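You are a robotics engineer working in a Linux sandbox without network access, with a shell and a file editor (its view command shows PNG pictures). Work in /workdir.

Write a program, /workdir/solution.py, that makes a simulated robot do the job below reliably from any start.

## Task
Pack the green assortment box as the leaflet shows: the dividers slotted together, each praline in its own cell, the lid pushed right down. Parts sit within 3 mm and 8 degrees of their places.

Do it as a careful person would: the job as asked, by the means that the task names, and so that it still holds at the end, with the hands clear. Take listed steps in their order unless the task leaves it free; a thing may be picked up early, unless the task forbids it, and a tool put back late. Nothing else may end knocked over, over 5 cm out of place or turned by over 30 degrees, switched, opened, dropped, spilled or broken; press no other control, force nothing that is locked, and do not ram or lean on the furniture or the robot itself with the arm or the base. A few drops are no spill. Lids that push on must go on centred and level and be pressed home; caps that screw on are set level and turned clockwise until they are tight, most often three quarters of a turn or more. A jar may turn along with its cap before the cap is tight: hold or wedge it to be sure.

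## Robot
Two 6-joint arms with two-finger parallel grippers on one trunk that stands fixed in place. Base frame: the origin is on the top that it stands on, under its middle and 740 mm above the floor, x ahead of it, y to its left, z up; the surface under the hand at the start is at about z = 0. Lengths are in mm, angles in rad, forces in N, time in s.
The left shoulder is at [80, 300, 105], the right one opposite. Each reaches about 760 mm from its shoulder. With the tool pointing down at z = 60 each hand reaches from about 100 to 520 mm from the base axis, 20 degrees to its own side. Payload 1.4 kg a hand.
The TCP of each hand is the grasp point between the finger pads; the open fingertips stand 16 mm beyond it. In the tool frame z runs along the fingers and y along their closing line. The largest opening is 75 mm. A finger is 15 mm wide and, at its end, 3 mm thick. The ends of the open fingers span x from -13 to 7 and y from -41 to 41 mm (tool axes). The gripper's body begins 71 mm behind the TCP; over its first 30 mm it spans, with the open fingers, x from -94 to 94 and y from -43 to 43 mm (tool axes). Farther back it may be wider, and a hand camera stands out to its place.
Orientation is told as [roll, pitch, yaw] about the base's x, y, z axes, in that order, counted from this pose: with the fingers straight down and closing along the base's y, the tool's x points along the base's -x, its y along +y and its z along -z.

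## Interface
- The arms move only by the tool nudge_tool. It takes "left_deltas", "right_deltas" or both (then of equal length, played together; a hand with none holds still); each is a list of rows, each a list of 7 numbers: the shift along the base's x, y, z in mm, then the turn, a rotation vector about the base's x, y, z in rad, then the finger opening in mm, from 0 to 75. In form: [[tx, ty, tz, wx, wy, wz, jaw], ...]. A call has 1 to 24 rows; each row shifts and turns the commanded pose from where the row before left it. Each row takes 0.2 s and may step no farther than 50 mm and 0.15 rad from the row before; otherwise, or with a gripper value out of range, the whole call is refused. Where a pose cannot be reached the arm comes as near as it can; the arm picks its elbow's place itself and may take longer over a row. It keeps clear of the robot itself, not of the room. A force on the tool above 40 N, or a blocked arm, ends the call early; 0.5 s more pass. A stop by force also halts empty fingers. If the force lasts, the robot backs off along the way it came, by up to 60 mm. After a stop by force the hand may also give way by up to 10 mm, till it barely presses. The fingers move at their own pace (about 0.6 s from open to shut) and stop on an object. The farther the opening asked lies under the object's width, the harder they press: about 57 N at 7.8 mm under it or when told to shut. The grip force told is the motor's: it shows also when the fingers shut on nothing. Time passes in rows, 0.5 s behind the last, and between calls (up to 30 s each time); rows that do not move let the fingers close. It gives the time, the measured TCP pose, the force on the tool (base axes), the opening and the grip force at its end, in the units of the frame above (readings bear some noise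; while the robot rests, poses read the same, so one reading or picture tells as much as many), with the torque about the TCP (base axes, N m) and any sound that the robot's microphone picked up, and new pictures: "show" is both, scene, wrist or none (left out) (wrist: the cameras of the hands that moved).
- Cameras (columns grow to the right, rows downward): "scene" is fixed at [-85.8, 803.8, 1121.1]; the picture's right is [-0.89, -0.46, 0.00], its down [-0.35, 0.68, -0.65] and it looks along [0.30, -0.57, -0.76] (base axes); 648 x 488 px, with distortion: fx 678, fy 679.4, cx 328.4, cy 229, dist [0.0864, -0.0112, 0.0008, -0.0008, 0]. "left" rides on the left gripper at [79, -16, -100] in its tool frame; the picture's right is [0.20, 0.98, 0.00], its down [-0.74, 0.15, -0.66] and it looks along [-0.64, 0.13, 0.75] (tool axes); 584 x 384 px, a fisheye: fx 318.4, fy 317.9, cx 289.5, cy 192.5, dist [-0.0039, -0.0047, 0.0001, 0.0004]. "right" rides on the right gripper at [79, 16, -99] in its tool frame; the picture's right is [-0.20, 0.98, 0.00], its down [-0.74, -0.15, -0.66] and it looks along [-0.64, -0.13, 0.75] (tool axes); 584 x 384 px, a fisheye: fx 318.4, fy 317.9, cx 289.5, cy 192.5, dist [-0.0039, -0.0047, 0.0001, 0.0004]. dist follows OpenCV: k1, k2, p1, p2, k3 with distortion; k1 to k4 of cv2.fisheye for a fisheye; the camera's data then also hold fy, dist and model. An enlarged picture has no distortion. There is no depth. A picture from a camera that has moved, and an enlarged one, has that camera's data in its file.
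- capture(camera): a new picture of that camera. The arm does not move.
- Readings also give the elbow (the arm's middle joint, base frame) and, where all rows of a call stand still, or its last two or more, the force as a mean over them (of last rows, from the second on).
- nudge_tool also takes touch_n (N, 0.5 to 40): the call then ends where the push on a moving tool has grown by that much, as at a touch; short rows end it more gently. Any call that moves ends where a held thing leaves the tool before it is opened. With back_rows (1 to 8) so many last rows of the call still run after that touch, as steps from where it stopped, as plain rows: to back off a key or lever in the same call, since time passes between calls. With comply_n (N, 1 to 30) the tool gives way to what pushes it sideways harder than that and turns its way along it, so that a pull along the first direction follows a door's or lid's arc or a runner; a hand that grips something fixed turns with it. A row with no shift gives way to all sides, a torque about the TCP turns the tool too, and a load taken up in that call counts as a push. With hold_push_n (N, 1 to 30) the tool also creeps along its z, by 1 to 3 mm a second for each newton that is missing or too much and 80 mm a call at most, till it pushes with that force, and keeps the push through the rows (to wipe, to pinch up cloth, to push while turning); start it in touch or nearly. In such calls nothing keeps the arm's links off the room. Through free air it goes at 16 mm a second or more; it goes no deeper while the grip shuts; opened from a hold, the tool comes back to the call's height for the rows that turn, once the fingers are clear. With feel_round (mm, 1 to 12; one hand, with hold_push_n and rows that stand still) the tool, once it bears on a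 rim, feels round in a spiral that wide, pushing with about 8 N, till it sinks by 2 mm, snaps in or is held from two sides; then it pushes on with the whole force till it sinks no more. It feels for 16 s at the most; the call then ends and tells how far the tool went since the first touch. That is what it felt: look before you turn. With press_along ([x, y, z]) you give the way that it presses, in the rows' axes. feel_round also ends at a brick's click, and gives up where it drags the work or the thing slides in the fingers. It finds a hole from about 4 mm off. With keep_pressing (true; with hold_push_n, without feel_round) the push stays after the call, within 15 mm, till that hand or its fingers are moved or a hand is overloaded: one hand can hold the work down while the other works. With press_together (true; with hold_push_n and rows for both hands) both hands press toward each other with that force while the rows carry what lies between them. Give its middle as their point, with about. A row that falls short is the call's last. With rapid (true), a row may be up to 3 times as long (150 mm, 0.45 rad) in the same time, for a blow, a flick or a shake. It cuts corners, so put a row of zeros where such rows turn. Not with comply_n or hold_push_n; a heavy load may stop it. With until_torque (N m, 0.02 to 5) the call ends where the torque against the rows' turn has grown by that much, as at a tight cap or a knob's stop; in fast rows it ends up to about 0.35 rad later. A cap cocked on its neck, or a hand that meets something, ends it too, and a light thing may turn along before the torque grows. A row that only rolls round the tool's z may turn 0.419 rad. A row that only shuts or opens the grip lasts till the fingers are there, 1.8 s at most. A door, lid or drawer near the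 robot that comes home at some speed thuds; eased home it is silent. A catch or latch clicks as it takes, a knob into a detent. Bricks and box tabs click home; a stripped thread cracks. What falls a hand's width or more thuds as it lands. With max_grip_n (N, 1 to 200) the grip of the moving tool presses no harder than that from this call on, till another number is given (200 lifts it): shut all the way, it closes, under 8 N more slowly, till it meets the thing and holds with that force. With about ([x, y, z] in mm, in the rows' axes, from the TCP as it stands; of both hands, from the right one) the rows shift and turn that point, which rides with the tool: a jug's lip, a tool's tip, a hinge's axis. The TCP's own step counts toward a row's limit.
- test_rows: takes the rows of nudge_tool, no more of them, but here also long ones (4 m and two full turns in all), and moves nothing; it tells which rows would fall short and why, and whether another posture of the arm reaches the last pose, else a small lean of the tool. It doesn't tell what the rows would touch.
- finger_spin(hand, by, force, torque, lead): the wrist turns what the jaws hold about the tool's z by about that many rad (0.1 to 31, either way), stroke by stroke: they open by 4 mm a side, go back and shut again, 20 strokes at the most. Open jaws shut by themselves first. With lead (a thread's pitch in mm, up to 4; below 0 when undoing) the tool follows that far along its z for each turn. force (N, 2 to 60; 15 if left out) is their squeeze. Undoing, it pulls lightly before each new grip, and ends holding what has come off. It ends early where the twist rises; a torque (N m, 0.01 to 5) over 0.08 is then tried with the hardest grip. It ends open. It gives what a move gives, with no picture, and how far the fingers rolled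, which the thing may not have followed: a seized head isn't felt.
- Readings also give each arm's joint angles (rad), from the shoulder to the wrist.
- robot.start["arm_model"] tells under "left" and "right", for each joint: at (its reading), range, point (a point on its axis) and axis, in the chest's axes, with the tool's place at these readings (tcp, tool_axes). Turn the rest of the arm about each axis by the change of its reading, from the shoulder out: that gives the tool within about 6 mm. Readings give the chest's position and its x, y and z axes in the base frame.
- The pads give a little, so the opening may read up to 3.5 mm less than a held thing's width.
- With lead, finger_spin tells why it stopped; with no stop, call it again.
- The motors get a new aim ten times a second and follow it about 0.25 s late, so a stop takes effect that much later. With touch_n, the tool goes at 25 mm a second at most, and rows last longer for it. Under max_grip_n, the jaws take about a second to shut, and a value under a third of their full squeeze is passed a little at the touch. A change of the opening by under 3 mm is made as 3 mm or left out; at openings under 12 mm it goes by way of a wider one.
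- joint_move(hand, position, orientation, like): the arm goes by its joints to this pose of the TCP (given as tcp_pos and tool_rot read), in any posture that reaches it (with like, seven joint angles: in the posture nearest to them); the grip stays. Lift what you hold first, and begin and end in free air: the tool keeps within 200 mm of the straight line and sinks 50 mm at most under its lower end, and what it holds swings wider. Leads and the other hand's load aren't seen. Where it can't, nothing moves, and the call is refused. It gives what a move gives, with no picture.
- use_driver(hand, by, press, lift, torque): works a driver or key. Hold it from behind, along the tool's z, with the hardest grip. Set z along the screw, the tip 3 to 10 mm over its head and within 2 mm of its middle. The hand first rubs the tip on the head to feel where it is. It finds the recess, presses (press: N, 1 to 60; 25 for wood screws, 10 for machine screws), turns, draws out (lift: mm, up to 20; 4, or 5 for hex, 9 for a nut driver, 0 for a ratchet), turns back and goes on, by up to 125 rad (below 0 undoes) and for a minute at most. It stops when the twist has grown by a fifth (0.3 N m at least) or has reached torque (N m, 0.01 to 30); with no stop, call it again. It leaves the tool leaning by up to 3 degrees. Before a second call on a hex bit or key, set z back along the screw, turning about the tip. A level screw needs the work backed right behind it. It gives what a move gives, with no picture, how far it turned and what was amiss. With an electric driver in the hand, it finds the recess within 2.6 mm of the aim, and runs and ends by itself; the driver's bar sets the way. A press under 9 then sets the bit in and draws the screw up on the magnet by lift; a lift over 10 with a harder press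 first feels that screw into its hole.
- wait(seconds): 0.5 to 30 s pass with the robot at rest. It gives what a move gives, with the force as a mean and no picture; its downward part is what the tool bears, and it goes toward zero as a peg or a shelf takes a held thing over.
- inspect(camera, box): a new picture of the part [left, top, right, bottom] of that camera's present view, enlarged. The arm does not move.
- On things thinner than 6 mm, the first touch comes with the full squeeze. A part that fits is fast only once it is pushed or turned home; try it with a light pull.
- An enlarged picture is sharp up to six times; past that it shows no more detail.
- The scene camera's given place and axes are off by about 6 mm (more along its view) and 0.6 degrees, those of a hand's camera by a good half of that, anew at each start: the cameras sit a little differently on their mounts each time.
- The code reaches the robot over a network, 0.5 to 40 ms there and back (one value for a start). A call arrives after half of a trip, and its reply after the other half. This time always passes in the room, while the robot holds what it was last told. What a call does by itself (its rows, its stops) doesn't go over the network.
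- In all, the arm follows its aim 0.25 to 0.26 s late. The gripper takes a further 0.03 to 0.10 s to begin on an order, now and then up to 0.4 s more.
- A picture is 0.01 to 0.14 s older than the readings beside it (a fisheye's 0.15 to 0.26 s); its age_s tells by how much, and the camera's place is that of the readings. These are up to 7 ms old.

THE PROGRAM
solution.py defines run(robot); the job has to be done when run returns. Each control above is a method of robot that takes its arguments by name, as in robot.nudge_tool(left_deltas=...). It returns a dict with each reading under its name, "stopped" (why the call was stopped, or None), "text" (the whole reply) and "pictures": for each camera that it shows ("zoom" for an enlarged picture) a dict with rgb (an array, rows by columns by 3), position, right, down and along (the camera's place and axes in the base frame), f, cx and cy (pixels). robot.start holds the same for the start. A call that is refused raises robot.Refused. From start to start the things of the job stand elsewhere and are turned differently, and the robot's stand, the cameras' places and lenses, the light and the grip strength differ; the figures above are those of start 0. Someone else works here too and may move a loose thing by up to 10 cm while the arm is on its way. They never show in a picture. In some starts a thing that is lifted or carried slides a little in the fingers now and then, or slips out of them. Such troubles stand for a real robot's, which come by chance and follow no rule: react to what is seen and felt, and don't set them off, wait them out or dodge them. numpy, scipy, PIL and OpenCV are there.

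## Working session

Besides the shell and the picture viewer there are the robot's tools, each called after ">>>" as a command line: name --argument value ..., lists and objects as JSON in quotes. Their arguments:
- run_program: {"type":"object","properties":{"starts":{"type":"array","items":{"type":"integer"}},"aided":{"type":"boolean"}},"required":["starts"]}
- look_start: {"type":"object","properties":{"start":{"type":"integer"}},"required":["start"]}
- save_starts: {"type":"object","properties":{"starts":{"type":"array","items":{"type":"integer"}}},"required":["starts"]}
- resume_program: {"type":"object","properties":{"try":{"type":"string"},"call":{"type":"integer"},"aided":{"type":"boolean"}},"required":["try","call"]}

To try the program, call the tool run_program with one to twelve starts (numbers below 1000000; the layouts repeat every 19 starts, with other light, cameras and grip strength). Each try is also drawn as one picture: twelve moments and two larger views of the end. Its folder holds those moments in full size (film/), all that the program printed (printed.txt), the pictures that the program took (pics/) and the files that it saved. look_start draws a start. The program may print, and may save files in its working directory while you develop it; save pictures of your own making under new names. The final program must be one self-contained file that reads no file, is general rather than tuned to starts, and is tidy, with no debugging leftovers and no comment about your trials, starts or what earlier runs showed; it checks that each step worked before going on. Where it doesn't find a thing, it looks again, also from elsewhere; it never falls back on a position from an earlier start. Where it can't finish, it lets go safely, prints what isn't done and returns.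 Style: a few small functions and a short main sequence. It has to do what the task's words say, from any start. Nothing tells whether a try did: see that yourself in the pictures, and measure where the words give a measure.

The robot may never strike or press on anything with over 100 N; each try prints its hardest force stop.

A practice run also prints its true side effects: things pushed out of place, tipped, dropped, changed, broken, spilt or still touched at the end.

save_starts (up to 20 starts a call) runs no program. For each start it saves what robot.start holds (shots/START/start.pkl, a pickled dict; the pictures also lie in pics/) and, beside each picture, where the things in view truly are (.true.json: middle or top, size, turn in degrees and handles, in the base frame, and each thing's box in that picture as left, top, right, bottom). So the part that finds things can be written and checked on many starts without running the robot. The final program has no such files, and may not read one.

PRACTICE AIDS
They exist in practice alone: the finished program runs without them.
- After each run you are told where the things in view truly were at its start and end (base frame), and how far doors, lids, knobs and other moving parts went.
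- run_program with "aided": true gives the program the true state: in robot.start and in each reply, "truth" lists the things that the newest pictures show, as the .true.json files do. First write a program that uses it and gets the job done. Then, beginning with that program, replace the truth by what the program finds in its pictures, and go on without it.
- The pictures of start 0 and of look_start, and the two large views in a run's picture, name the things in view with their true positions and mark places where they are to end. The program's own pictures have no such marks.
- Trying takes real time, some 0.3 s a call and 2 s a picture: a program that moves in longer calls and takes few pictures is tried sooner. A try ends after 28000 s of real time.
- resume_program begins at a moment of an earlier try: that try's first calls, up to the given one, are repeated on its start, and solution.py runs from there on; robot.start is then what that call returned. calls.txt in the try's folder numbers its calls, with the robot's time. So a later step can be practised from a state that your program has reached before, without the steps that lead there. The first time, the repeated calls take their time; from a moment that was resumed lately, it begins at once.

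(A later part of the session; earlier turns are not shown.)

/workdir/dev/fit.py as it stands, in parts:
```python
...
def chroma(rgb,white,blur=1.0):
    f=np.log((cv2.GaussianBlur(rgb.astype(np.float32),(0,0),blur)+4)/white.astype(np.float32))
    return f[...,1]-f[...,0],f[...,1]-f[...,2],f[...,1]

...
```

View /workdir/tmp/a.png

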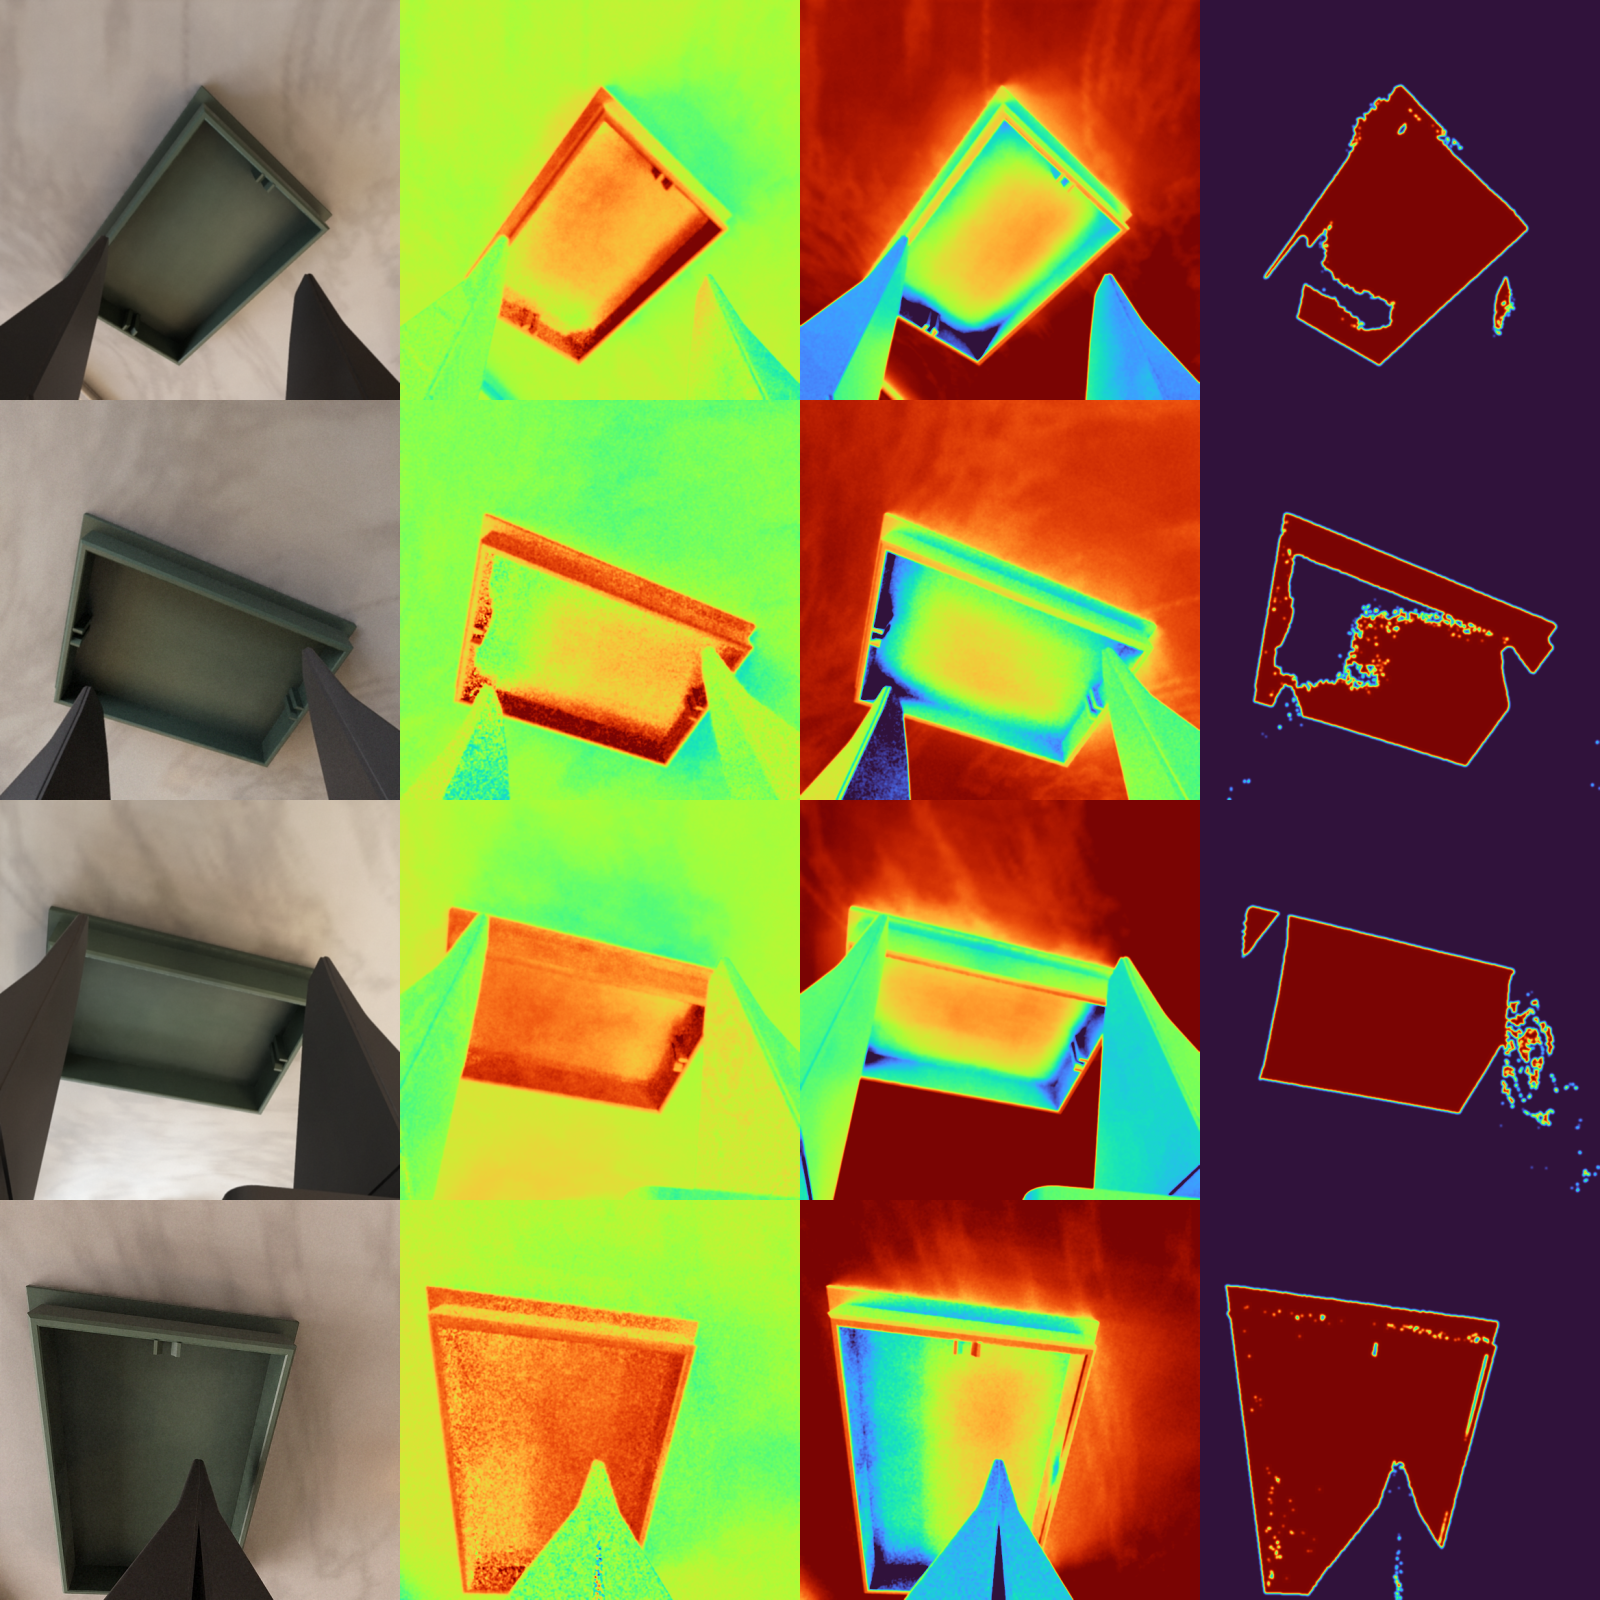

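```bash
cd /workdir; cat >> dev/fit.py <<'EOF'
def green_mask(cam,white):
    a,b,l=chroma(cam.rgb,white,1.0)
    return cv2.GaussianBlur(np.clip((8*a-1.3*l-.6)/1.4,0,1),(0,0),1.0)
EOF
sed -i 's/grid(ims\[:6\].*/grid(ims,3)/' dev/t4.py; time python3 dev/t4.py
```

```text
left [3.44 8.45 1.87 0.   0.   0.69] [0.73 0.7  0.43 0.   0.   0.01] [-27.84  15.63 -21.88  47.07  -8.47  17.12]
right [ 5.85  2.71 -9.68  0.    0.    0.57] [1.74 0.76 1.15 0.   0.   0.14] [  3.55  51.93 -33.89   6.14  11.76 -66.06]
real	0m17.516s
user	0m17.042s
sys	0m0.667s
```

View /workdir/tmp/a.png

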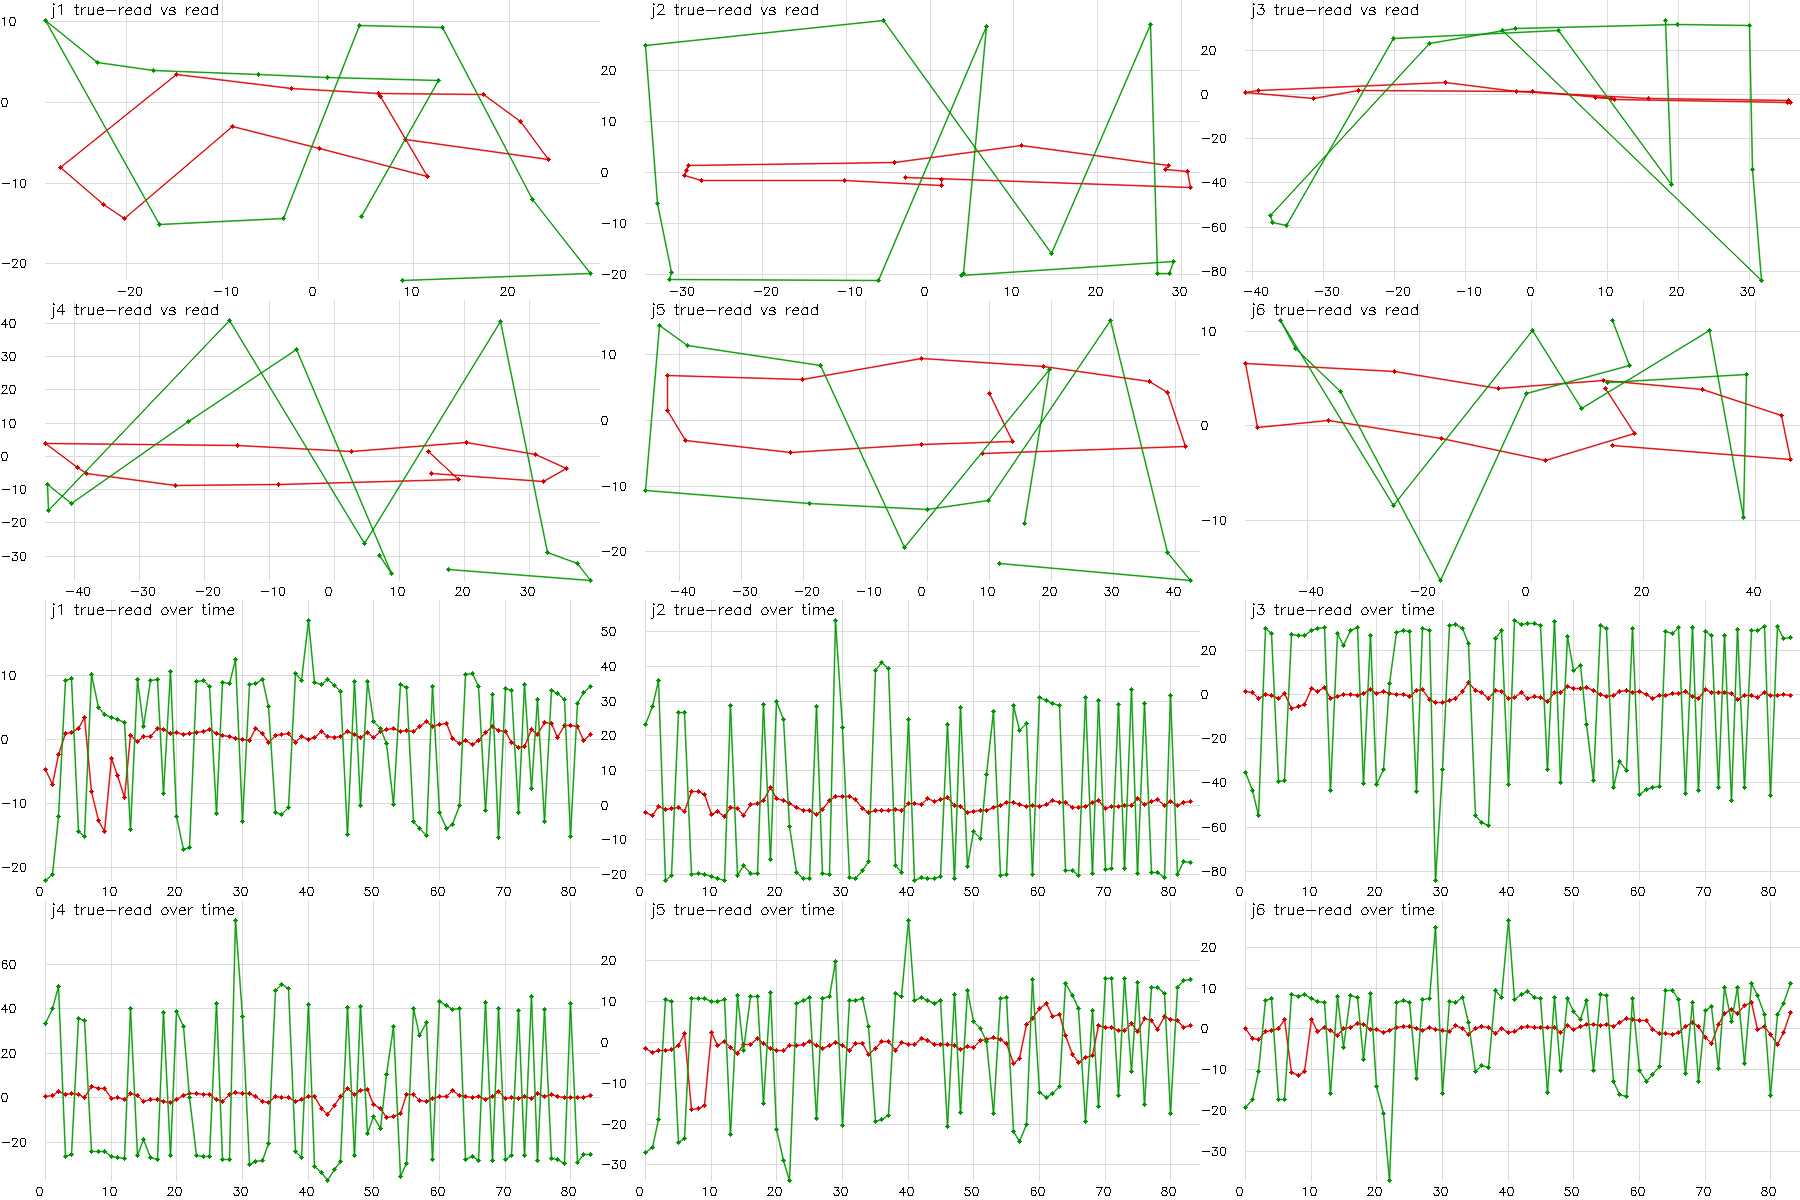

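```bash
cd /workdir; ls; ls dev runs; cat dev/base.py
```

```text
dev
pics
runs
shots
solution.py
start0
tmp
dev:
an1.py
an2.py
an3.py
an4.py
base.py
fit.py
mont.py
plot.py
t1.py
t2.py
t3.py
t4.py
t5.py
ws.py

runs:
002_start7
003_start7
004_start10
004_start14
004_start16
004_start6
005_start0
006_start0
007_start0
008_start0
009_start1
010_start14
011_start11
import numpy as np, cv2, pickle, time
from scipy.spatial.transform import Rotation as Rot
np.set_printoptions(precision=2,suppress=True,linewidth=160)
R0=np.diag([-1.,1,-1])
def rpy(r): return Rot.from_euler('xyz',r).as_matrix()@R0
class Rec:
    def __init__(s,robot):
        s.r=robot; s.log=[('start',{},robot.start)]; s.start=robot.start; s.Refused=robot.Refused; s.last=dict(robot.start)
    def __getattr__(s,n):
        f=getattr(s.r,n)
        def g(**k):
            o=f(**k); s.log.append((n,k,o)); s.last.update(o); return o
        return g
    def save(s): pickle.dump(s.log,open('log.pkl','wb'))
class Arm:
    def __init__(s,r,side):
        s.r=r; s.side=side; s.jaw=75.; s.cp=s.p.copy(); s.cR=s.R.copy()
    @property
    def p(s): return np.array(s.r.last[s.side+'_tcp_pos'],float)
    @property
    def R(s): return rpy(s.r.last[s.side+'_tool_rot'])
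    def step(s,d,w=(0,0,0),jaw=None,n=None,still=0,**k):
        if jaw is not None: s.jaw=jaw
        d=np.array(d,float); w=np.array(w,float)
        if n is None: n=int(max(1,np.ceil(np.linalg.norm(d)/35),np.ceil(np.linalg.norm(w)/0.14)))
        rows=[[*map(float,d/n),*map(float,w/n),float(s.jaw)]]*n+[[0,0,0,0,0,0,float(s.jaw)]]*still
        s.cp=s.cp+d; s.cR=Rot.from_rotvec(w).as_matrix()@s.cR
        return s.r.nudge_tool(**{s.side+'_deltas':rows},**k)
    def go(s,p,R,**k):
        return s.step(np.array(p)-s.p,Rot.from_matrix(R@s.R.T).as_rotvec(),**k)
    def rep(s,tag=''):
        L=s.r.last
        print(tag,'t',L['time'],'p',s.p,'p-c',s.p-s.cp,'R-c',np.degrees(Rot.from_matrix(s.R@s.cR.T).as_rotvec()),'F',L[s.side+'_contact_force'],'gap',L[s.side+'_finger_gap'],L[s.side+'_grasp_force'],L['stopped'] or '')
class Kin:
    def __init__(s,start,side):
        m=start['arm_model'][side]; k=[0,1,3,4,5,6]; s.k=k
        c=np.array(start['chest position'])
        s.at=np.array(m['at'])[k]; s.pt=np.array(m['point'])[k]+c; s.ax=np.array(m['axis'])[k]; s.ax/=np.linalg.norm(s.ax,axis=1)[:,None]
        s.rng=np.array(m['range'])[k]
        s.tcp=np.array(m['tcp'])+c; s.Rt=Rot.from_matrix(np.array(m['tool_axes']).T).as_matrix()
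    def fk(s,q):
        R=np.eye(3); t=np.zeros(3); P=[];A=[]
        for j in range(6):
            P.append(R@s.pt[j]+t); A.append(R@s.ax[j])
            Q=Rot.from_rotvec(s.ax[j]*(q[j]-s.at[j])).as_matrix()
            t=t+R@(s.pt[j]-Q@s.pt[j]); R=R@Q
        p=R@s.tcp+t; P=np.array(P);A=np.array(A)
        return p,R@s.Rt,np.vstack([np.cross(A,p-P).T,A.T])
    def ik(s,p,R,q):
        q=np.array(q,float)
        for _ in range(30):
            a,B,J=s.fk(q); e=np.r_[p-a,Rot.from_matrix(R@B.T).as_rotvec()]
            d=np.linalg.solve(J,e); q+=d*min(1,0.4/max(1e-9,abs(d).max()))
            if abs(d).max()<1e-7: break
        return q
class Cam:
    def __init__(s,p):
        s.rgb=p['rgb']; s.t=np.array(p['position'],float)
        s.R=Rot.from_matrix(np.array([p['right'],p['down'],p['along']]).T).as_matrix()
        s.f=np.array([p['f'],p.get('fy',p['f'])]); s.c=np.array([p['cx'],p['cy']]); s.model=p.get('model'); s.k=p.get('dist')
    def pc(s,X):
        if s.model=='fisheye':
            r=np.hypot(X[...,0],X[...,1])+1e-9; th=np.arctan2(r,X[...,2]); k=s.k; t2=th*th
            xy=X[...,:2]*(th*(1+t2*(k[0]+t2*(k[1]+t2*(k[2]+t2*k[3]))))/r)[...,None]
        else:
            xy=X[...,:2]/np.maximum(X[...,2:],1)
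            if s.model=='radial':
                k=s.k; x,y=xy[...,0],xy[...,1]; r2=x*x+y*y; g=1+r2*(k[0]+r2*(k[1]+r2*k[4]))
                xy=np.stack([x*g+2*k[2]*x*y+k[3]*(r2+2*x*x),y*g+k[2]*(r2+2*y*y)+2*k[3]*x*y],-1)
        return xy*s.f+s.c
    def px(s,X): return s.pc((np.asarray(X,float)-s.t)@s.R)
    def ray(s,uv):
        uv=np.asarray(uv,float); n=(uv-s.c)/s.f; xy=n.copy()
        for _ in range(8):
            if s.model=='fisheye':
                th=np.hypot(xy[...,0],xy[...,1])[...,None]+1e-9; d=np.concatenate([xy/th*np.sin(th),np.cos(th)],-1)
            else: d=np.concatenate([xy,np.ones_like(xy[...,:1])],-1)
            xy=xy+n-(s.pc(d*100)-s.c)/s.f
        return d/np.linalg.norm(d,axis=-1,keepdims=True)@s.R.T
    def hit(s,uv,z):
        d=s.ray(uv); return s.t+d*((z-s.t[2])/d[...,2:])
def zoom(r,side,cam,X,m=15):
    uv=cam.px(X); a=uv.min(0)-m; b=uv.max(0)+m; h,w=cam.rgb.shape[:2]
    box=[int(max(0,a[0])),int(max(0,a[1])),int(min(w,b[0])),int(min(h,b[1]))]
    if box[2]-box[0]<20 or box[3]-box[1]<20: return None
    return r.inspect(camera=side,box=box)['pictures']['zoom']
def corners(t):
    a=np.radians(t['yaw']); R=Rot.from_euler('z',a).as_matrix()
    return np.array([t['centre']+R@(np.array(t['size'])/2*[i,j,k]) for i in(-1,1) for j in(-1,1) for k in(-1,1)])
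def goto(A,p,R,n=2,**k):
    A.step(np.array(p)-A.cp,Rot.from_matrix(R@A.cR.T).as_rotvec(),still=1,**k)
    if 'out of reach' in A.r.last['text'] or A.r.last['stopped']: print('PROBLEM',A.r.last['stopped'],[l for l in A.r.last['text'].split('\n') if 'reach' in l])
```

```bash
cd /workdir; cat dev/fit.py; cat dev/mont.py; cat dev/t1.py; cat dev/t4.py
```

```text
from base import *
from scipy.spatial import ConvexHull
from scipy.ndimage import gaussian_filter1d
def unit(v): return v/(np.linalg.norm(v,axis=-1,keepdims=True)+1e-12)
def pose(p=(0,0,0),R=np.eye(3)):
    T=np.eye(4); T[:3,:3]=R; T[:3,3]=p; return T
def tf(T,X): return np.asarray(X,float)@T[:3,:3].T+T[:3,3]
def rz(a): return Rot.from_rotvec([0,0,a]).as_matrix()
def twist(x): return pose(x[:3],Rot.from_rotvec(x[3:]).as_matrix())
def log6(T): return np.r_[T[:3,3],Rot.from_matrix(T[:3,:3]).as_rotvec()]
inv=np.linalg.inv
def rect(x,y,z): return np.array([[x,y,z],[-x,y,z],[-x,-y,z],[x,-y,z]],float)
def loop(P): return [(P[i-1],P[i]) for i in range(len(P))]
class Shape:
    def __init__(s,solids,edges,step=2.0,counts=None):
        s.solids=solids; s.edges=np.array(edges,float).reshape(-1,2,3)
        s.planes=[np.unique(ConvexHull(v).equations.round(5),axis=0) for v in solids]
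        L=np.linalg.norm(s.edges[:,1]-s.edges[:,0],axis=1)
        s.counts=np.maximum(1,np.round(L/step)).astype(int) if counts is None else counts
        s.id=np.repeat(np.arange(len(L)),s.counts)
        f=np.concatenate([(np.arange(n)+.5)/n for n in s.counts]+[[]])[:,None]
        e=s.edges[s.id]; s.pts=e[:,0]*(1-f)+e[:,1]*f; s.tan=unit(e[:,1]-e[:,0])
    def blocks(s,eye,X,grow=-0.08):
        hit=np.zeros(len(X),bool)
        for E in s.planes:
            f0=E[:,:3]@eye+E[:,3]-grow; f1=X@E[:,:3].T+E[:,3]-grow
            with np.errstate(all='ignore'): t=f0/(f0-f1)
            a=np.where(f0>0,np.where(f1<0,t,2),0).max(1); b=np.where((f0<=0)&(f1>0),t,1).min(1)
            hit|=a<b
        return hit
def visible(shape,T,cam,others=()):
    eye=tf(inv(T),cam.t); W=tf(T,shape.pts); uv=cam.px(W); h,w=cam.rgb.shape[:2]
    ok=(uv>3).all(1)&(uv<[w-4,h-4]).all(1)&~shape.blocks(eye,shape.pts)
    for o,To,grow in others: ok&=~o.blocks(tf(inv(To),cam.t),tf(inv(To),W),grow)
    k=np.flatnonzero(ok); P=shape.pts[k]; m=unit(np.cross(shape.tan[k],P-eye))
    sd=[shape.blocks(eye,eye+(P+sg*0.35*m-eye)*3) for sg in (1,-1)]
    side=sd[1].astype(int)-sd[0]
    m=m*np.where(side<0,-1,1)[:,None]
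    t=unit(cam.px(tf(T,P+.2*shape.tan[k]))-uv[k]); n=np.c_[-t[:,1],t[:,0]]
    d=((cam.px(tf(T,P+.2*m))-uv[k])*n).sum(1)
    return k,uv[k],n*np.sign(d)[:,None],side!=0,abs(d)/.2
def profile(img,uv,n,R):
    s=np.arange(-R-1,R+2); xy=(uv[:,None]+n[:,None]*s[:,None]).astype(np.float32)
    p=cv2.remap(img,xy[...,0],xy[...,1],cv2.INTER_LINEAR,borderMode=cv2.BORDER_REPLICATE)
    return p
def pool(a,ids,k):
    out=a.copy(); c=np.ones(len(a))
    for j in range(1,k+1):
        same=ids[j:]==ids[:-j]; m=same.reshape(-1,*[1]*(a.ndim-1))
        out[j:]+=a[:-j]*m; out[:-j]+=a[j:]*m; c[j:]+=same; c[:-j]+=same
    return out/c.reshape(-1,*[1]*(a.ndim-1))
def peak(score,reach):
    R=score.shape[1]//2; s=np.arange(-R,R+1)
    loc=np.zeros_like(score,bool); loc[:,1:-1]=(score[:,1:-1]>=score[:,2:])&(score[:,1:-1]>score[:,:-2])
    w=score*loc*np.exp(-.5*(s/reach[:,None])**2)
    j=np.clip(w.argmax(1),1,2*R-1); i=np.arange(len(j)); a,b,c=score[i,j-1],score[i,j],score[i,j+1]
    return j-R+np.clip(.5*(a-c)/np.minimum(a-2*b+c,-1e-9),-1,1),w[i,j]
def measure(shape,T,cam,reach,others=(),outline=False,mask=None):
    k,uv,n,sil,sc=visible(shape,T,cam,others)
    if outline: k,uv,n,sc,sil=k[sil],uv[sil],n[sil],sc[sil],sil[sil]
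    if not hasattr(cam,'soft'): cam.soft=cv2.GaussianBlur(cam.rgb.astype(np.float32)/255,(0,0),0.5)
    rp=np.maximum(reach*sc,1.2); R=int(np.ceil(2*rp.max()))+1
    p=profile(cam.soft,uv,n,R); g=pool((p[:,2:]-p[:,:-2])/2,shape.id[k],2)
    score=np.where(sil[:,None],np.maximum(g.mean(2),0),np.sqrt((g**2).mean(2)))
    if mask is not None:
        p=profile(mask,uv,n,R); score=np.maximum(pool(p[:,:-2]-p[:,2:],shape.id[k],1),0)*.1
    d,st=peak(score,rp)
    return k,uv+n*d[:,None],n,np.clip(st/0.02,0,1)**2,sc,sil
def fit(shape,T,cam,reaches=(8,4,2,1,.5,.3),others=(),outline=False,mask=None,sig=(30,30,30,.2,.2,.3)):
    T0=T.copy(); W=1/np.array(sig)
    for reach in reaches:
        k,uv,n,w,sc,sil=measure(shape,T,cam,reach,others,outline or reach>.9,mask if reach>1.5 else None)
        P=shape.pts[k]; f=lambda T:((cam.px(tf(T,P))-uv)*n).sum(1)/sc
        for it in range(5):
            r=f(T); J=np.array([(f(T@twist(e*h))-r)/h for e,h in zip(np.eye(6),[.01]*3+[1e-4]*3)]).T
            c=reach*(1,.7,.5,.35,.35)[it]; ww=w/(1+(r/c)**2)/c**2
            T=T@twist(-np.linalg.solve(J.T@(J*ww[:,None])+np.diag(W**2),J.T@(ww*r)+W**2*log6(inv(T0)@T)))
    r=f(T)
    return T,np.mean((w>.3)&(abs(r)<.4))
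def draw(im,shape,T,cam,others=(),s=1,col=None):
    k,uv,n,sil,sc=visible(shape,T,cam,others)
    for p,q in zip(uv,sil): cv2.circle(im,tuple(np.round(((p+.5)*s-.5)*16).astype(int)),12,col or ((0,0,255) if q else (0,255,255)),-1,cv2.LINE_AA,4)
    return im
def bgr(cam,s=1,gamma=1): return cv2.resize((255*(cam.rgb[:,:,::-1]/255.)**gamma).astype(np.uint8),None,fx=s,fy=s,interpolation=cv2.INTER_CUBIC)
def box_shape(P,counts=None):
    fx,fy,fz,ox,oy,ix,iy,H,co,coz,ci,ciz,fl=P
    rings=[rect(fx,fy,0),rect(fx,fy,fz),rect(ox,oy,fz),rect(ox,oy,H-coz),rect(ox-co,oy-co,H),rect(ix+ci,iy+ci,H),rect(ix,iy,H-ciz),rect(ix,iy,fl)]
    solids=[np.vstack(rings[:2])]+[np.vstack([r[[i-1,i]] for r in rings[2:]]) for i in range(4)]
    edges=sum([loop(r) for r in rings],[])+[(rings[a][i],rings[a+1][i]) for a in (0,2,6) for i in range(4)]
    return Shape(solids,edges,2,counts)
BOXP=np.array([63.5,44.46,4.15,59.15,40.15,56.13,37.03,21.15,1,1,.6,.6,4.2])
def finger_shape(gap):
    S=[]
    for sg in (1,-1):
        g=gap/2
        v=[[x,sg*(g+t),z] for z,x0,x1,th in((17,-8,4,3.5),(-8,-13,8,9)) for x in (x0,x1) for t in (0,th)]
        S.append(np.array(v,float))
        v=[[x,sg*(g+t),z] for z,x0,x1,th in((-8,-13,8,9),(-55,-25,22,30),(-75,-25,25,30)) for x in (x0,x1) for t in (0,th)]
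        S.append(np.array(v,float))
    return Shape(S,[])
def green(rgb):
    f=cv2.GaussianBlur(rgb.astype(np.float32),(0,0),1.2)+4
    return (f[...,1]>f[...,0]*0.98)&(f.mean(2)<150)
def tool(o,side): return pose(o[side+'_tcp_pos'],rpy(o[side+'_tool_rot']))
def views(log):
    last={}; out=[]
    for n,k,o in log:
        last.update({a:b for a,b in o.items() if a!='pictures'})
        for c,p in (o.get('pictures') or {}).items():
            cam=Cam(p); cam.name=k.get('camera') if c=='zoom' else c; cam.zoom=c=='zoom'; cam.read=dict(last); out.append(cam)
    return out
def fingers(cam,grow=1.0):
    if cam.name=='scene': return []
    return [(finger_shape(cam.read[cam.name+'_finger_gap']),tool(cam.read,cam.name),grow)]
def white_of(rgb):
    f=np.log(cv2.GaussianBlur(rgb.astype(np.float32),(0,0),2)[::3,::3].reshape(-1,3)+4)
    f=f[(f[:,1]>np.percentile(f[:,1],50))&(abs(f[:,0]-f[:,2]-.1)<.35)]
    return np.exp(np.median(f-f[:,1:2],0)+np.median(f[:,1]))
def chroma(rgb,white,blur=1.0):
    f=np.log((cv2.GaussianBlur(rgb.astype(np.float32),(0,0),blur)+4)/white.astype(np.float32))
    return f[...,1]-f[...,0],f[...,1]-f[...,2],f[...,1]

def green_mask(cam,white):
    a,b,l=chroma(cam.rgb,white,1.0)
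    return cv2.GaussianBlur(((a>0.06)&(l<-0.3)&(b<0.5)).astype(np.float32),(0,0),1.5)
def sample(img,uv):
    m=uv.reshape(-1,uv.shape[-2],2).astype(np.float32)
    return cv2.remap(img,m[...,0],m[...,1],cv2.INTER_LINEAR,borderValue=0).reshape(uv.shape[:-1])
def hidden_map(cam,others):
    h,w=cam.rgb.shape[:2]; m=np.zeros((h,w),np.uint8)
    for o,To,grow in others:
        for v in o.solids:
            f=np.linspace(0,1,7)[:,None,None,None]; X=(v[None,:,None]*f+v[None,None]*(1-f)).reshape(-1,3)
            cv2.fillConvexPoly(m,cv2.convexHull(np.clip(cam.px(tf(To,X)),-5000,5000).astype(np.int32)),1)
    return m
def search(shape,T,cam,mask,radius,yaws=(0,),others=(),step=3.):
    free=(1-hidden_map(cam,others)).astype(np.float32)
    g=np.arange(-radius,radius+.1,step); sh=np.stack(np.meshgrid(g,g,[0]),-1).reshape(-1,1,3)
    best=(-9,T)
    for yaw in yaws:
        Ty=T@pose(R=rz(yaw)); eye=tf(inv(Ty),cam.t); P=shape.pts; m=unit(np.cross(shape.tan,P-eye))
        sd=[shape.blocks(eye,eye+(P+sg*0.35*m-eye)*3) for sg in (1,-1)]; side=sd[1].astype(int)-sd[0]
        k=np.flatnonzero(side); k=k[::max(1,len(k)//60)]; m=(m*side[:,None])[k]*step
        a,b=cam.px(tf(Ty,P[k]-m)+sh),cam.px(tf(Ty,P[k]+m)+sh)
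        sc=((sample(mask,a)-sample(mask,b))*sample(free,a)*sample(free,b)).mean(1); j=sc.argmax()
        if sc[j]>best[0]: best=(sc[j],pose(sh[j,0])@Ty)
    return best[1],best[0]
def green_mask(cam,white):
    a,b,l=chroma(cam.rgb,white,1.0)
    return cv2.GaussianBlur(np.clip((8*a-1.3*l-.6)/1.4,0,1),(0,0),1.0)
import sys,pickle,cv2,numpy as np
def pics(log):
    out=[]
    for i,(n,k,o) in enumerate(log):
        for c,p in (o.get('pictures') or {}).items(): out.append((i,c,p))
    return out
def mont(ims,cols=3,w=584,h=400,fn='/workdir/tmp/a.png'):
    t=[]
    for im in ims:
        s=min(w/im.shape[1],h/im.shape[0]); im=cv2.resize(im,None,fx=s,fy=s,interpolation=cv2.INTER_AREA if s<1 else cv2.INTER_CUBIC)
        c=np.zeros((h,w,3),np.uint8); c[:im.shape[0],:im.shape[1]]=im[:h,:w]; t.append(c)
    while len(t)%cols: t.append(np.zeros_like(t[0]))
    cv2.imwrite(fn,np.vstack([np.hstack(t[i:i+cols]) for i in range(0,len(t),cols)]))
if __name__=='__main__':
    log=pickle.load(open(sys.argv[1]+'/log.pkl','rb'))
    P=pics(log)
    sel=eval('P['+sys.argv[2]+']') if len(sys.argv)>2 and ':' in sys.argv[2] else [P[i] for i in eval('['+sys.argv[2]+']')] if len(sys.argv)>2 else P
    ims=[]
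    for i,c,p in sel:
        im=p['rgb'][:,:,::-1].copy(); cv2.putText(im,f'{[id(q[2]) for q in P].index(id(p))} call{i} {c}',(5,20),0,.6,(0,255,255),2); ims.append(im)
    cols=int(sys.argv[3]) if len(sys.argv)>3 else 3
    mont(ims,cols); print(len(P))
import sys; sys.path.insert(0,'/workdir/dev')
from fit import *; from mont import mont
log=pickle.load(open('runs/010_start14/log.pkl','rb')); V=views(log)
W={c.name:white_of(c.rgb) for c in V[:3]}
S=box_shape(BOXP); ims=[]
T0=pose([227,57,0],rz(np.radians(171)))
res={}; data=[]
for i in list(range(7,23))+list(range(51,63)):
    c=V[i]; oth=fingers(c,2); m=green_mask(c,W[c.name])
    T,q=fit(S,res[i-1] if c.zoom else T0,c,(2,1,.5,.3) if c.zoom else (14,10,6,4,2,1,.5,.3),oth,mask=m)
    res[i]=T; data.append([c,T,oth])
for s in (16,6,10,14):
    o=pickle.load(open(f'runs/004_start{s}/out.pkl','rb')); c=Cam(o['assortment box0']); t=o['truth'][0]; c.name='scene'; c.zoom=True
    T,q=fit(S,pose([*t['centre'][:2],0],rz(np.radians(t['yaw']))),c,(14,10,6,4,2,1,.5,.3),mask=green_mask(c,white_of(c.rgb)),sig=(10,10,10,.02,.02,.05))
    data.append([c,T,[]])
P=BOXP.copy(); cnt=S.counts
def solve(make,P,data,reaches,psig,cnt,P0):
  for reach in reaches:
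    S=make(P,cnt); M=[measure(S,T,c,reach,oth) for c,T,oth in data]
    for it in range(3):
        S=make(P,cnt); dS=[(make(P+e*.01,cnt).pts-S.pts)/.01 for e in np.eye(len(P))]
        n=len(P); H=np.zeros((n+6*len(data),)*2); g=np.zeros(len(H)); rs=[]
        for v,((c,T,oth),(k,uv,nn,w,sc,sil)) in enumerate(zip(data,M)):
            f=lambda T,X:((c.px(tf(T,X))-uv)*nn).sum(1)/sc
            X=S.pts[k]; r=f(T,X)
            J=np.array([(f(T,X+d[k]*.01)-r)/.01 for d in dS]+[(f(T@twist(e*h),X)-r)/h for e,h in zip(np.eye(6),[.01]*3+[1e-4]*3)]).T
            cc=reach*.5; ww=w/(1+(r/cc)**2)/cc**2; idx=np.r_[:n,n+6*v:n+6*v+6]
            H[np.ix_(idx,idx)]+=J.T@(J*ww[:,None]); g[idx]+=J.T@(ww*r); rs.append(r[w>.5])
        H[:n,:n]+=np.diag(1/psig**2); g[:n]+=(P-P0)/psig**2
        d=-np.linalg.solve(H+1e-6*np.eye(len(H)),g); P=P+d[:n]
        for v,x in enumerate(data): x[1]=x[1]@twist(d[n+6*v:n+6*v+6])
    print(reach,P,np.median(abs(np.concatenate(rs))))
  return P
Z=[d for d in data if d[0].zoom]
P=solve(box_shape,P,Z,(.5,.4,.3,.3,.25,.2,.2,.15,.15),np.array([.0001]+[1]*7+[.0001]*4+[1]),cnt,BOXP)
S=box_shape(P,cnt)
for d in data:
    c,T,oth=d; T,q=fit(S,T,c,(1,.5,.3,.2),oth)
    print(c.name,c.zoom,T[:3,3]-T0[:3,3],np.degrees(Rot.from_matrix(T[:3,:3]@T0[:3,:3].T).as_rotvec()),round(q,2)); d[1]=T
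mont([draw(bgr(c,1.5,.7),S,T,c,oth,1.5) for c,T,oth in [Z[4],Z[10],Z[-4],Z[-2]]],2,950,800)
pickle.dump((P,data),open('tmp/res.pkl','wb'))
import sys; sys.path.insert(0,'/workdir/dev')
from fit import *; from plot import *
log=pickle.load(open('runs/011_start11/log.pkl','rb')); V=views(log)
W={c.name:white_of(c.rgb) for c in V[:3]}
S=box_shape(BOXP); T0=pose([239,-3,0],rz(np.radians(-72)))
D={};dbg=[]
for side in ('left','right'):
    K=Kin(log[0][2],side); out=[]
    for c in V[3:]:
        if c.name!=side or not c.zoom: continue
        m=green_mask(c,W[side]); T,_=search(S,T0,c,m,36,(-.1,0,.1),fingers(c,2)); T,q=fit(S,T,c,(5,3,2,1,.5,.3,.2),fingers(c,2),mask=m)
        if len(out) in(0,20,45): dbg+=[draw(bgr(c),S,T,c,fingers(c,2))]
        Tt=tool(c.read,side); Tr=T0@inv(T)@Tt
        qm=K.ik(Tt[:3,3],Tt[:3,:3],K.at); qt=K.ik(Tr[:3,3],Tr[:3,:3],qm)
        out.append([qm,qt-qm,np.r_[Tr[:3,3]-Tt[:3,3],0,0,q]])
    D[side]=np.array(out); print(side,D[side][:,2].mean(0),D[side][:,2].std(0),D[side][:,1].mean(0)*1e3)
ims=[]
for j in range(6): ims.append(plot([((D[s][14*j:14*j+14,0,j]-D[s][14*j:14*j+14,0,j].mean())*1e3,D[s][14*j:14*j+14,1,j]*1e3-D[s][:,1,j].mean()*1e3) for s in D],title=f'j{j+1} true-read vs read'))
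for j in range(6): ims.append(plot([D[s][:,1,j]*1e3-D[s][:,1,j].mean()*1e3 for s in D],title=f'j{j+1} true-read over time'))
grid(ims,3)
```

View /workdir/start0/pics/000_scene.png

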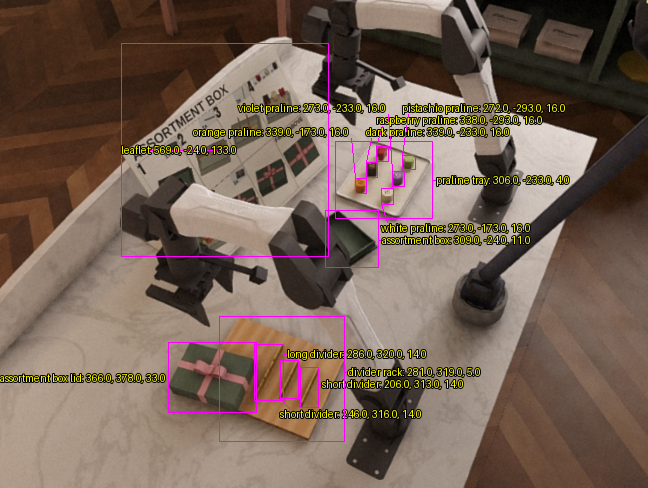

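```bash
cd /workdir; python3 dev/mont.py runs/010_start14 "1,2,3,4,5,6,7,8,9,10,23,24" 4; cp tmp/a.png tmp/b.png; python3 dev/mont.py runs/010_start14 "25,26,27,28,31,32,33,34,39,40,41,42" 4; python3 - <<'E'
import pickle
o=pickle.load(open('runs/004_start16/out.pkl','rb')); print(o.keys()); 
for t in o['truth']: print(t)
E
```

```text
63
63
dict_keys(['truth', 'assortment box0', 'long divider1', 'short divider2', 'short divider3', 'dark praline4', 'white praline5', 'raspberry praline6', 'violet praline9', 'assortment box lid10', 'p4', 'p5', 'p3'])
{'name': 'assortment box', 'centre': [305.0, 144.0, 11.0], 'size': [127.0, 89.0, 21.0], 'yaw': -19.0, 'tilt': 0, 'foot_top_z': [0.0, 21.0]}
{'name': 'long divider', 'centre': [291.0, 386.0, 14.0], 'size': [111.0, 2.0, 17.0], 'yaw': -79.0, 'tilt': 0, 'foot_top_z': [5.0, 22.0]}
{'name': 'short divider', 'centre': [213.0, 370.0, 14.0], 'size': [73.0, 2.0, 17.0], 'yaw': -79.0, 'tilt': 0, 'foot_top_z': [5.0, 22.0]}
{'name': 'short divider', 'centre': [252.0, 378.0, 14.0], 'size': [73.0, 2.0, 17.0], 'yaw': -79.0, 'tilt': 0, 'foot_top_z': [5.0, 22.0]}
{'name': 'dark praline', 'centre': [339.0, -145.0, 16.0], 'size': [24.0, 24.0, 24.0], 'yaw': -62.0, 'tilt': 0, 'foot_top_z': [4.0, 28.0]}
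{'name': 'white praline', 'centre': [273.0, -85.0, 16.0], 'size': [27.0, 27.0, 24.0], 'yaw': -130.0, 'tilt': 0, 'foot_top_z': [4.0, 28.0]}
{'name': 'raspberry praline', 'centre': [339.0, -205.0, 16.0], 'size': [26.0, 24.0, 24.0], 'yaw': -45.0, 'tilt': 0, 'foot_top_z': [4.0, 28.0]}
{'name': 'pistachio praline', 'centre': [273.0, -205.0, 16.0], 'size': [28.0, 24.0, 24.0], 'yaw': -96.0, 'tilt': 0, 'foot_top_z': [4.0, 28.0]}
{'name': 'orange praline', 'centre': [339.0, -85.0, 16.0], 'size': [26.0, 26.0, 24.0], 'yaw': -79.0, 'tilt': 0, 'foot_top_z': [4.0, 28.0]}
{'name': 'violet praline', 'centre': [273.0, -145.0, 16.0], 'size': [29.0, 23.0, 24.0], 'yaw': -113.0, 'tilt': 0, 'foot_top_z': [4.0, 28.0]}
{'name': 'assortment box lid', 'centre': [351.0, 398.0, 35.0], 'size': [126.0, 88.0, 50.0], 'yaw': -79.0, 'tilt': 0, 'foot_top_z': [10.0, 61.0]}
{'name': 'divider rack', 'centre': [286.0, 385.0, 5.0], 'size': [170.0, 220.0, 10.0], 'yaw': -79.0, 'tilt': 0, 'foot_top_z': [0.0, 10.0]}
{'name': 'praline tray', 'centre': [306.0, -145.0, 4.0], 'size': [200.0, 160.0, 8.0], 'yaw': -90.0, 'tilt': 0, 'foot_top_z': [0.0, 8.0]}
{'name': 'leaflet', 'centre': [573.0, 101.0, 133.0], 'size': [420.0, 193.0, 265.0], 'yaw': -97.0, 'tilt': 0, 'foot_top_z': [0.0, 265.0]}
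```

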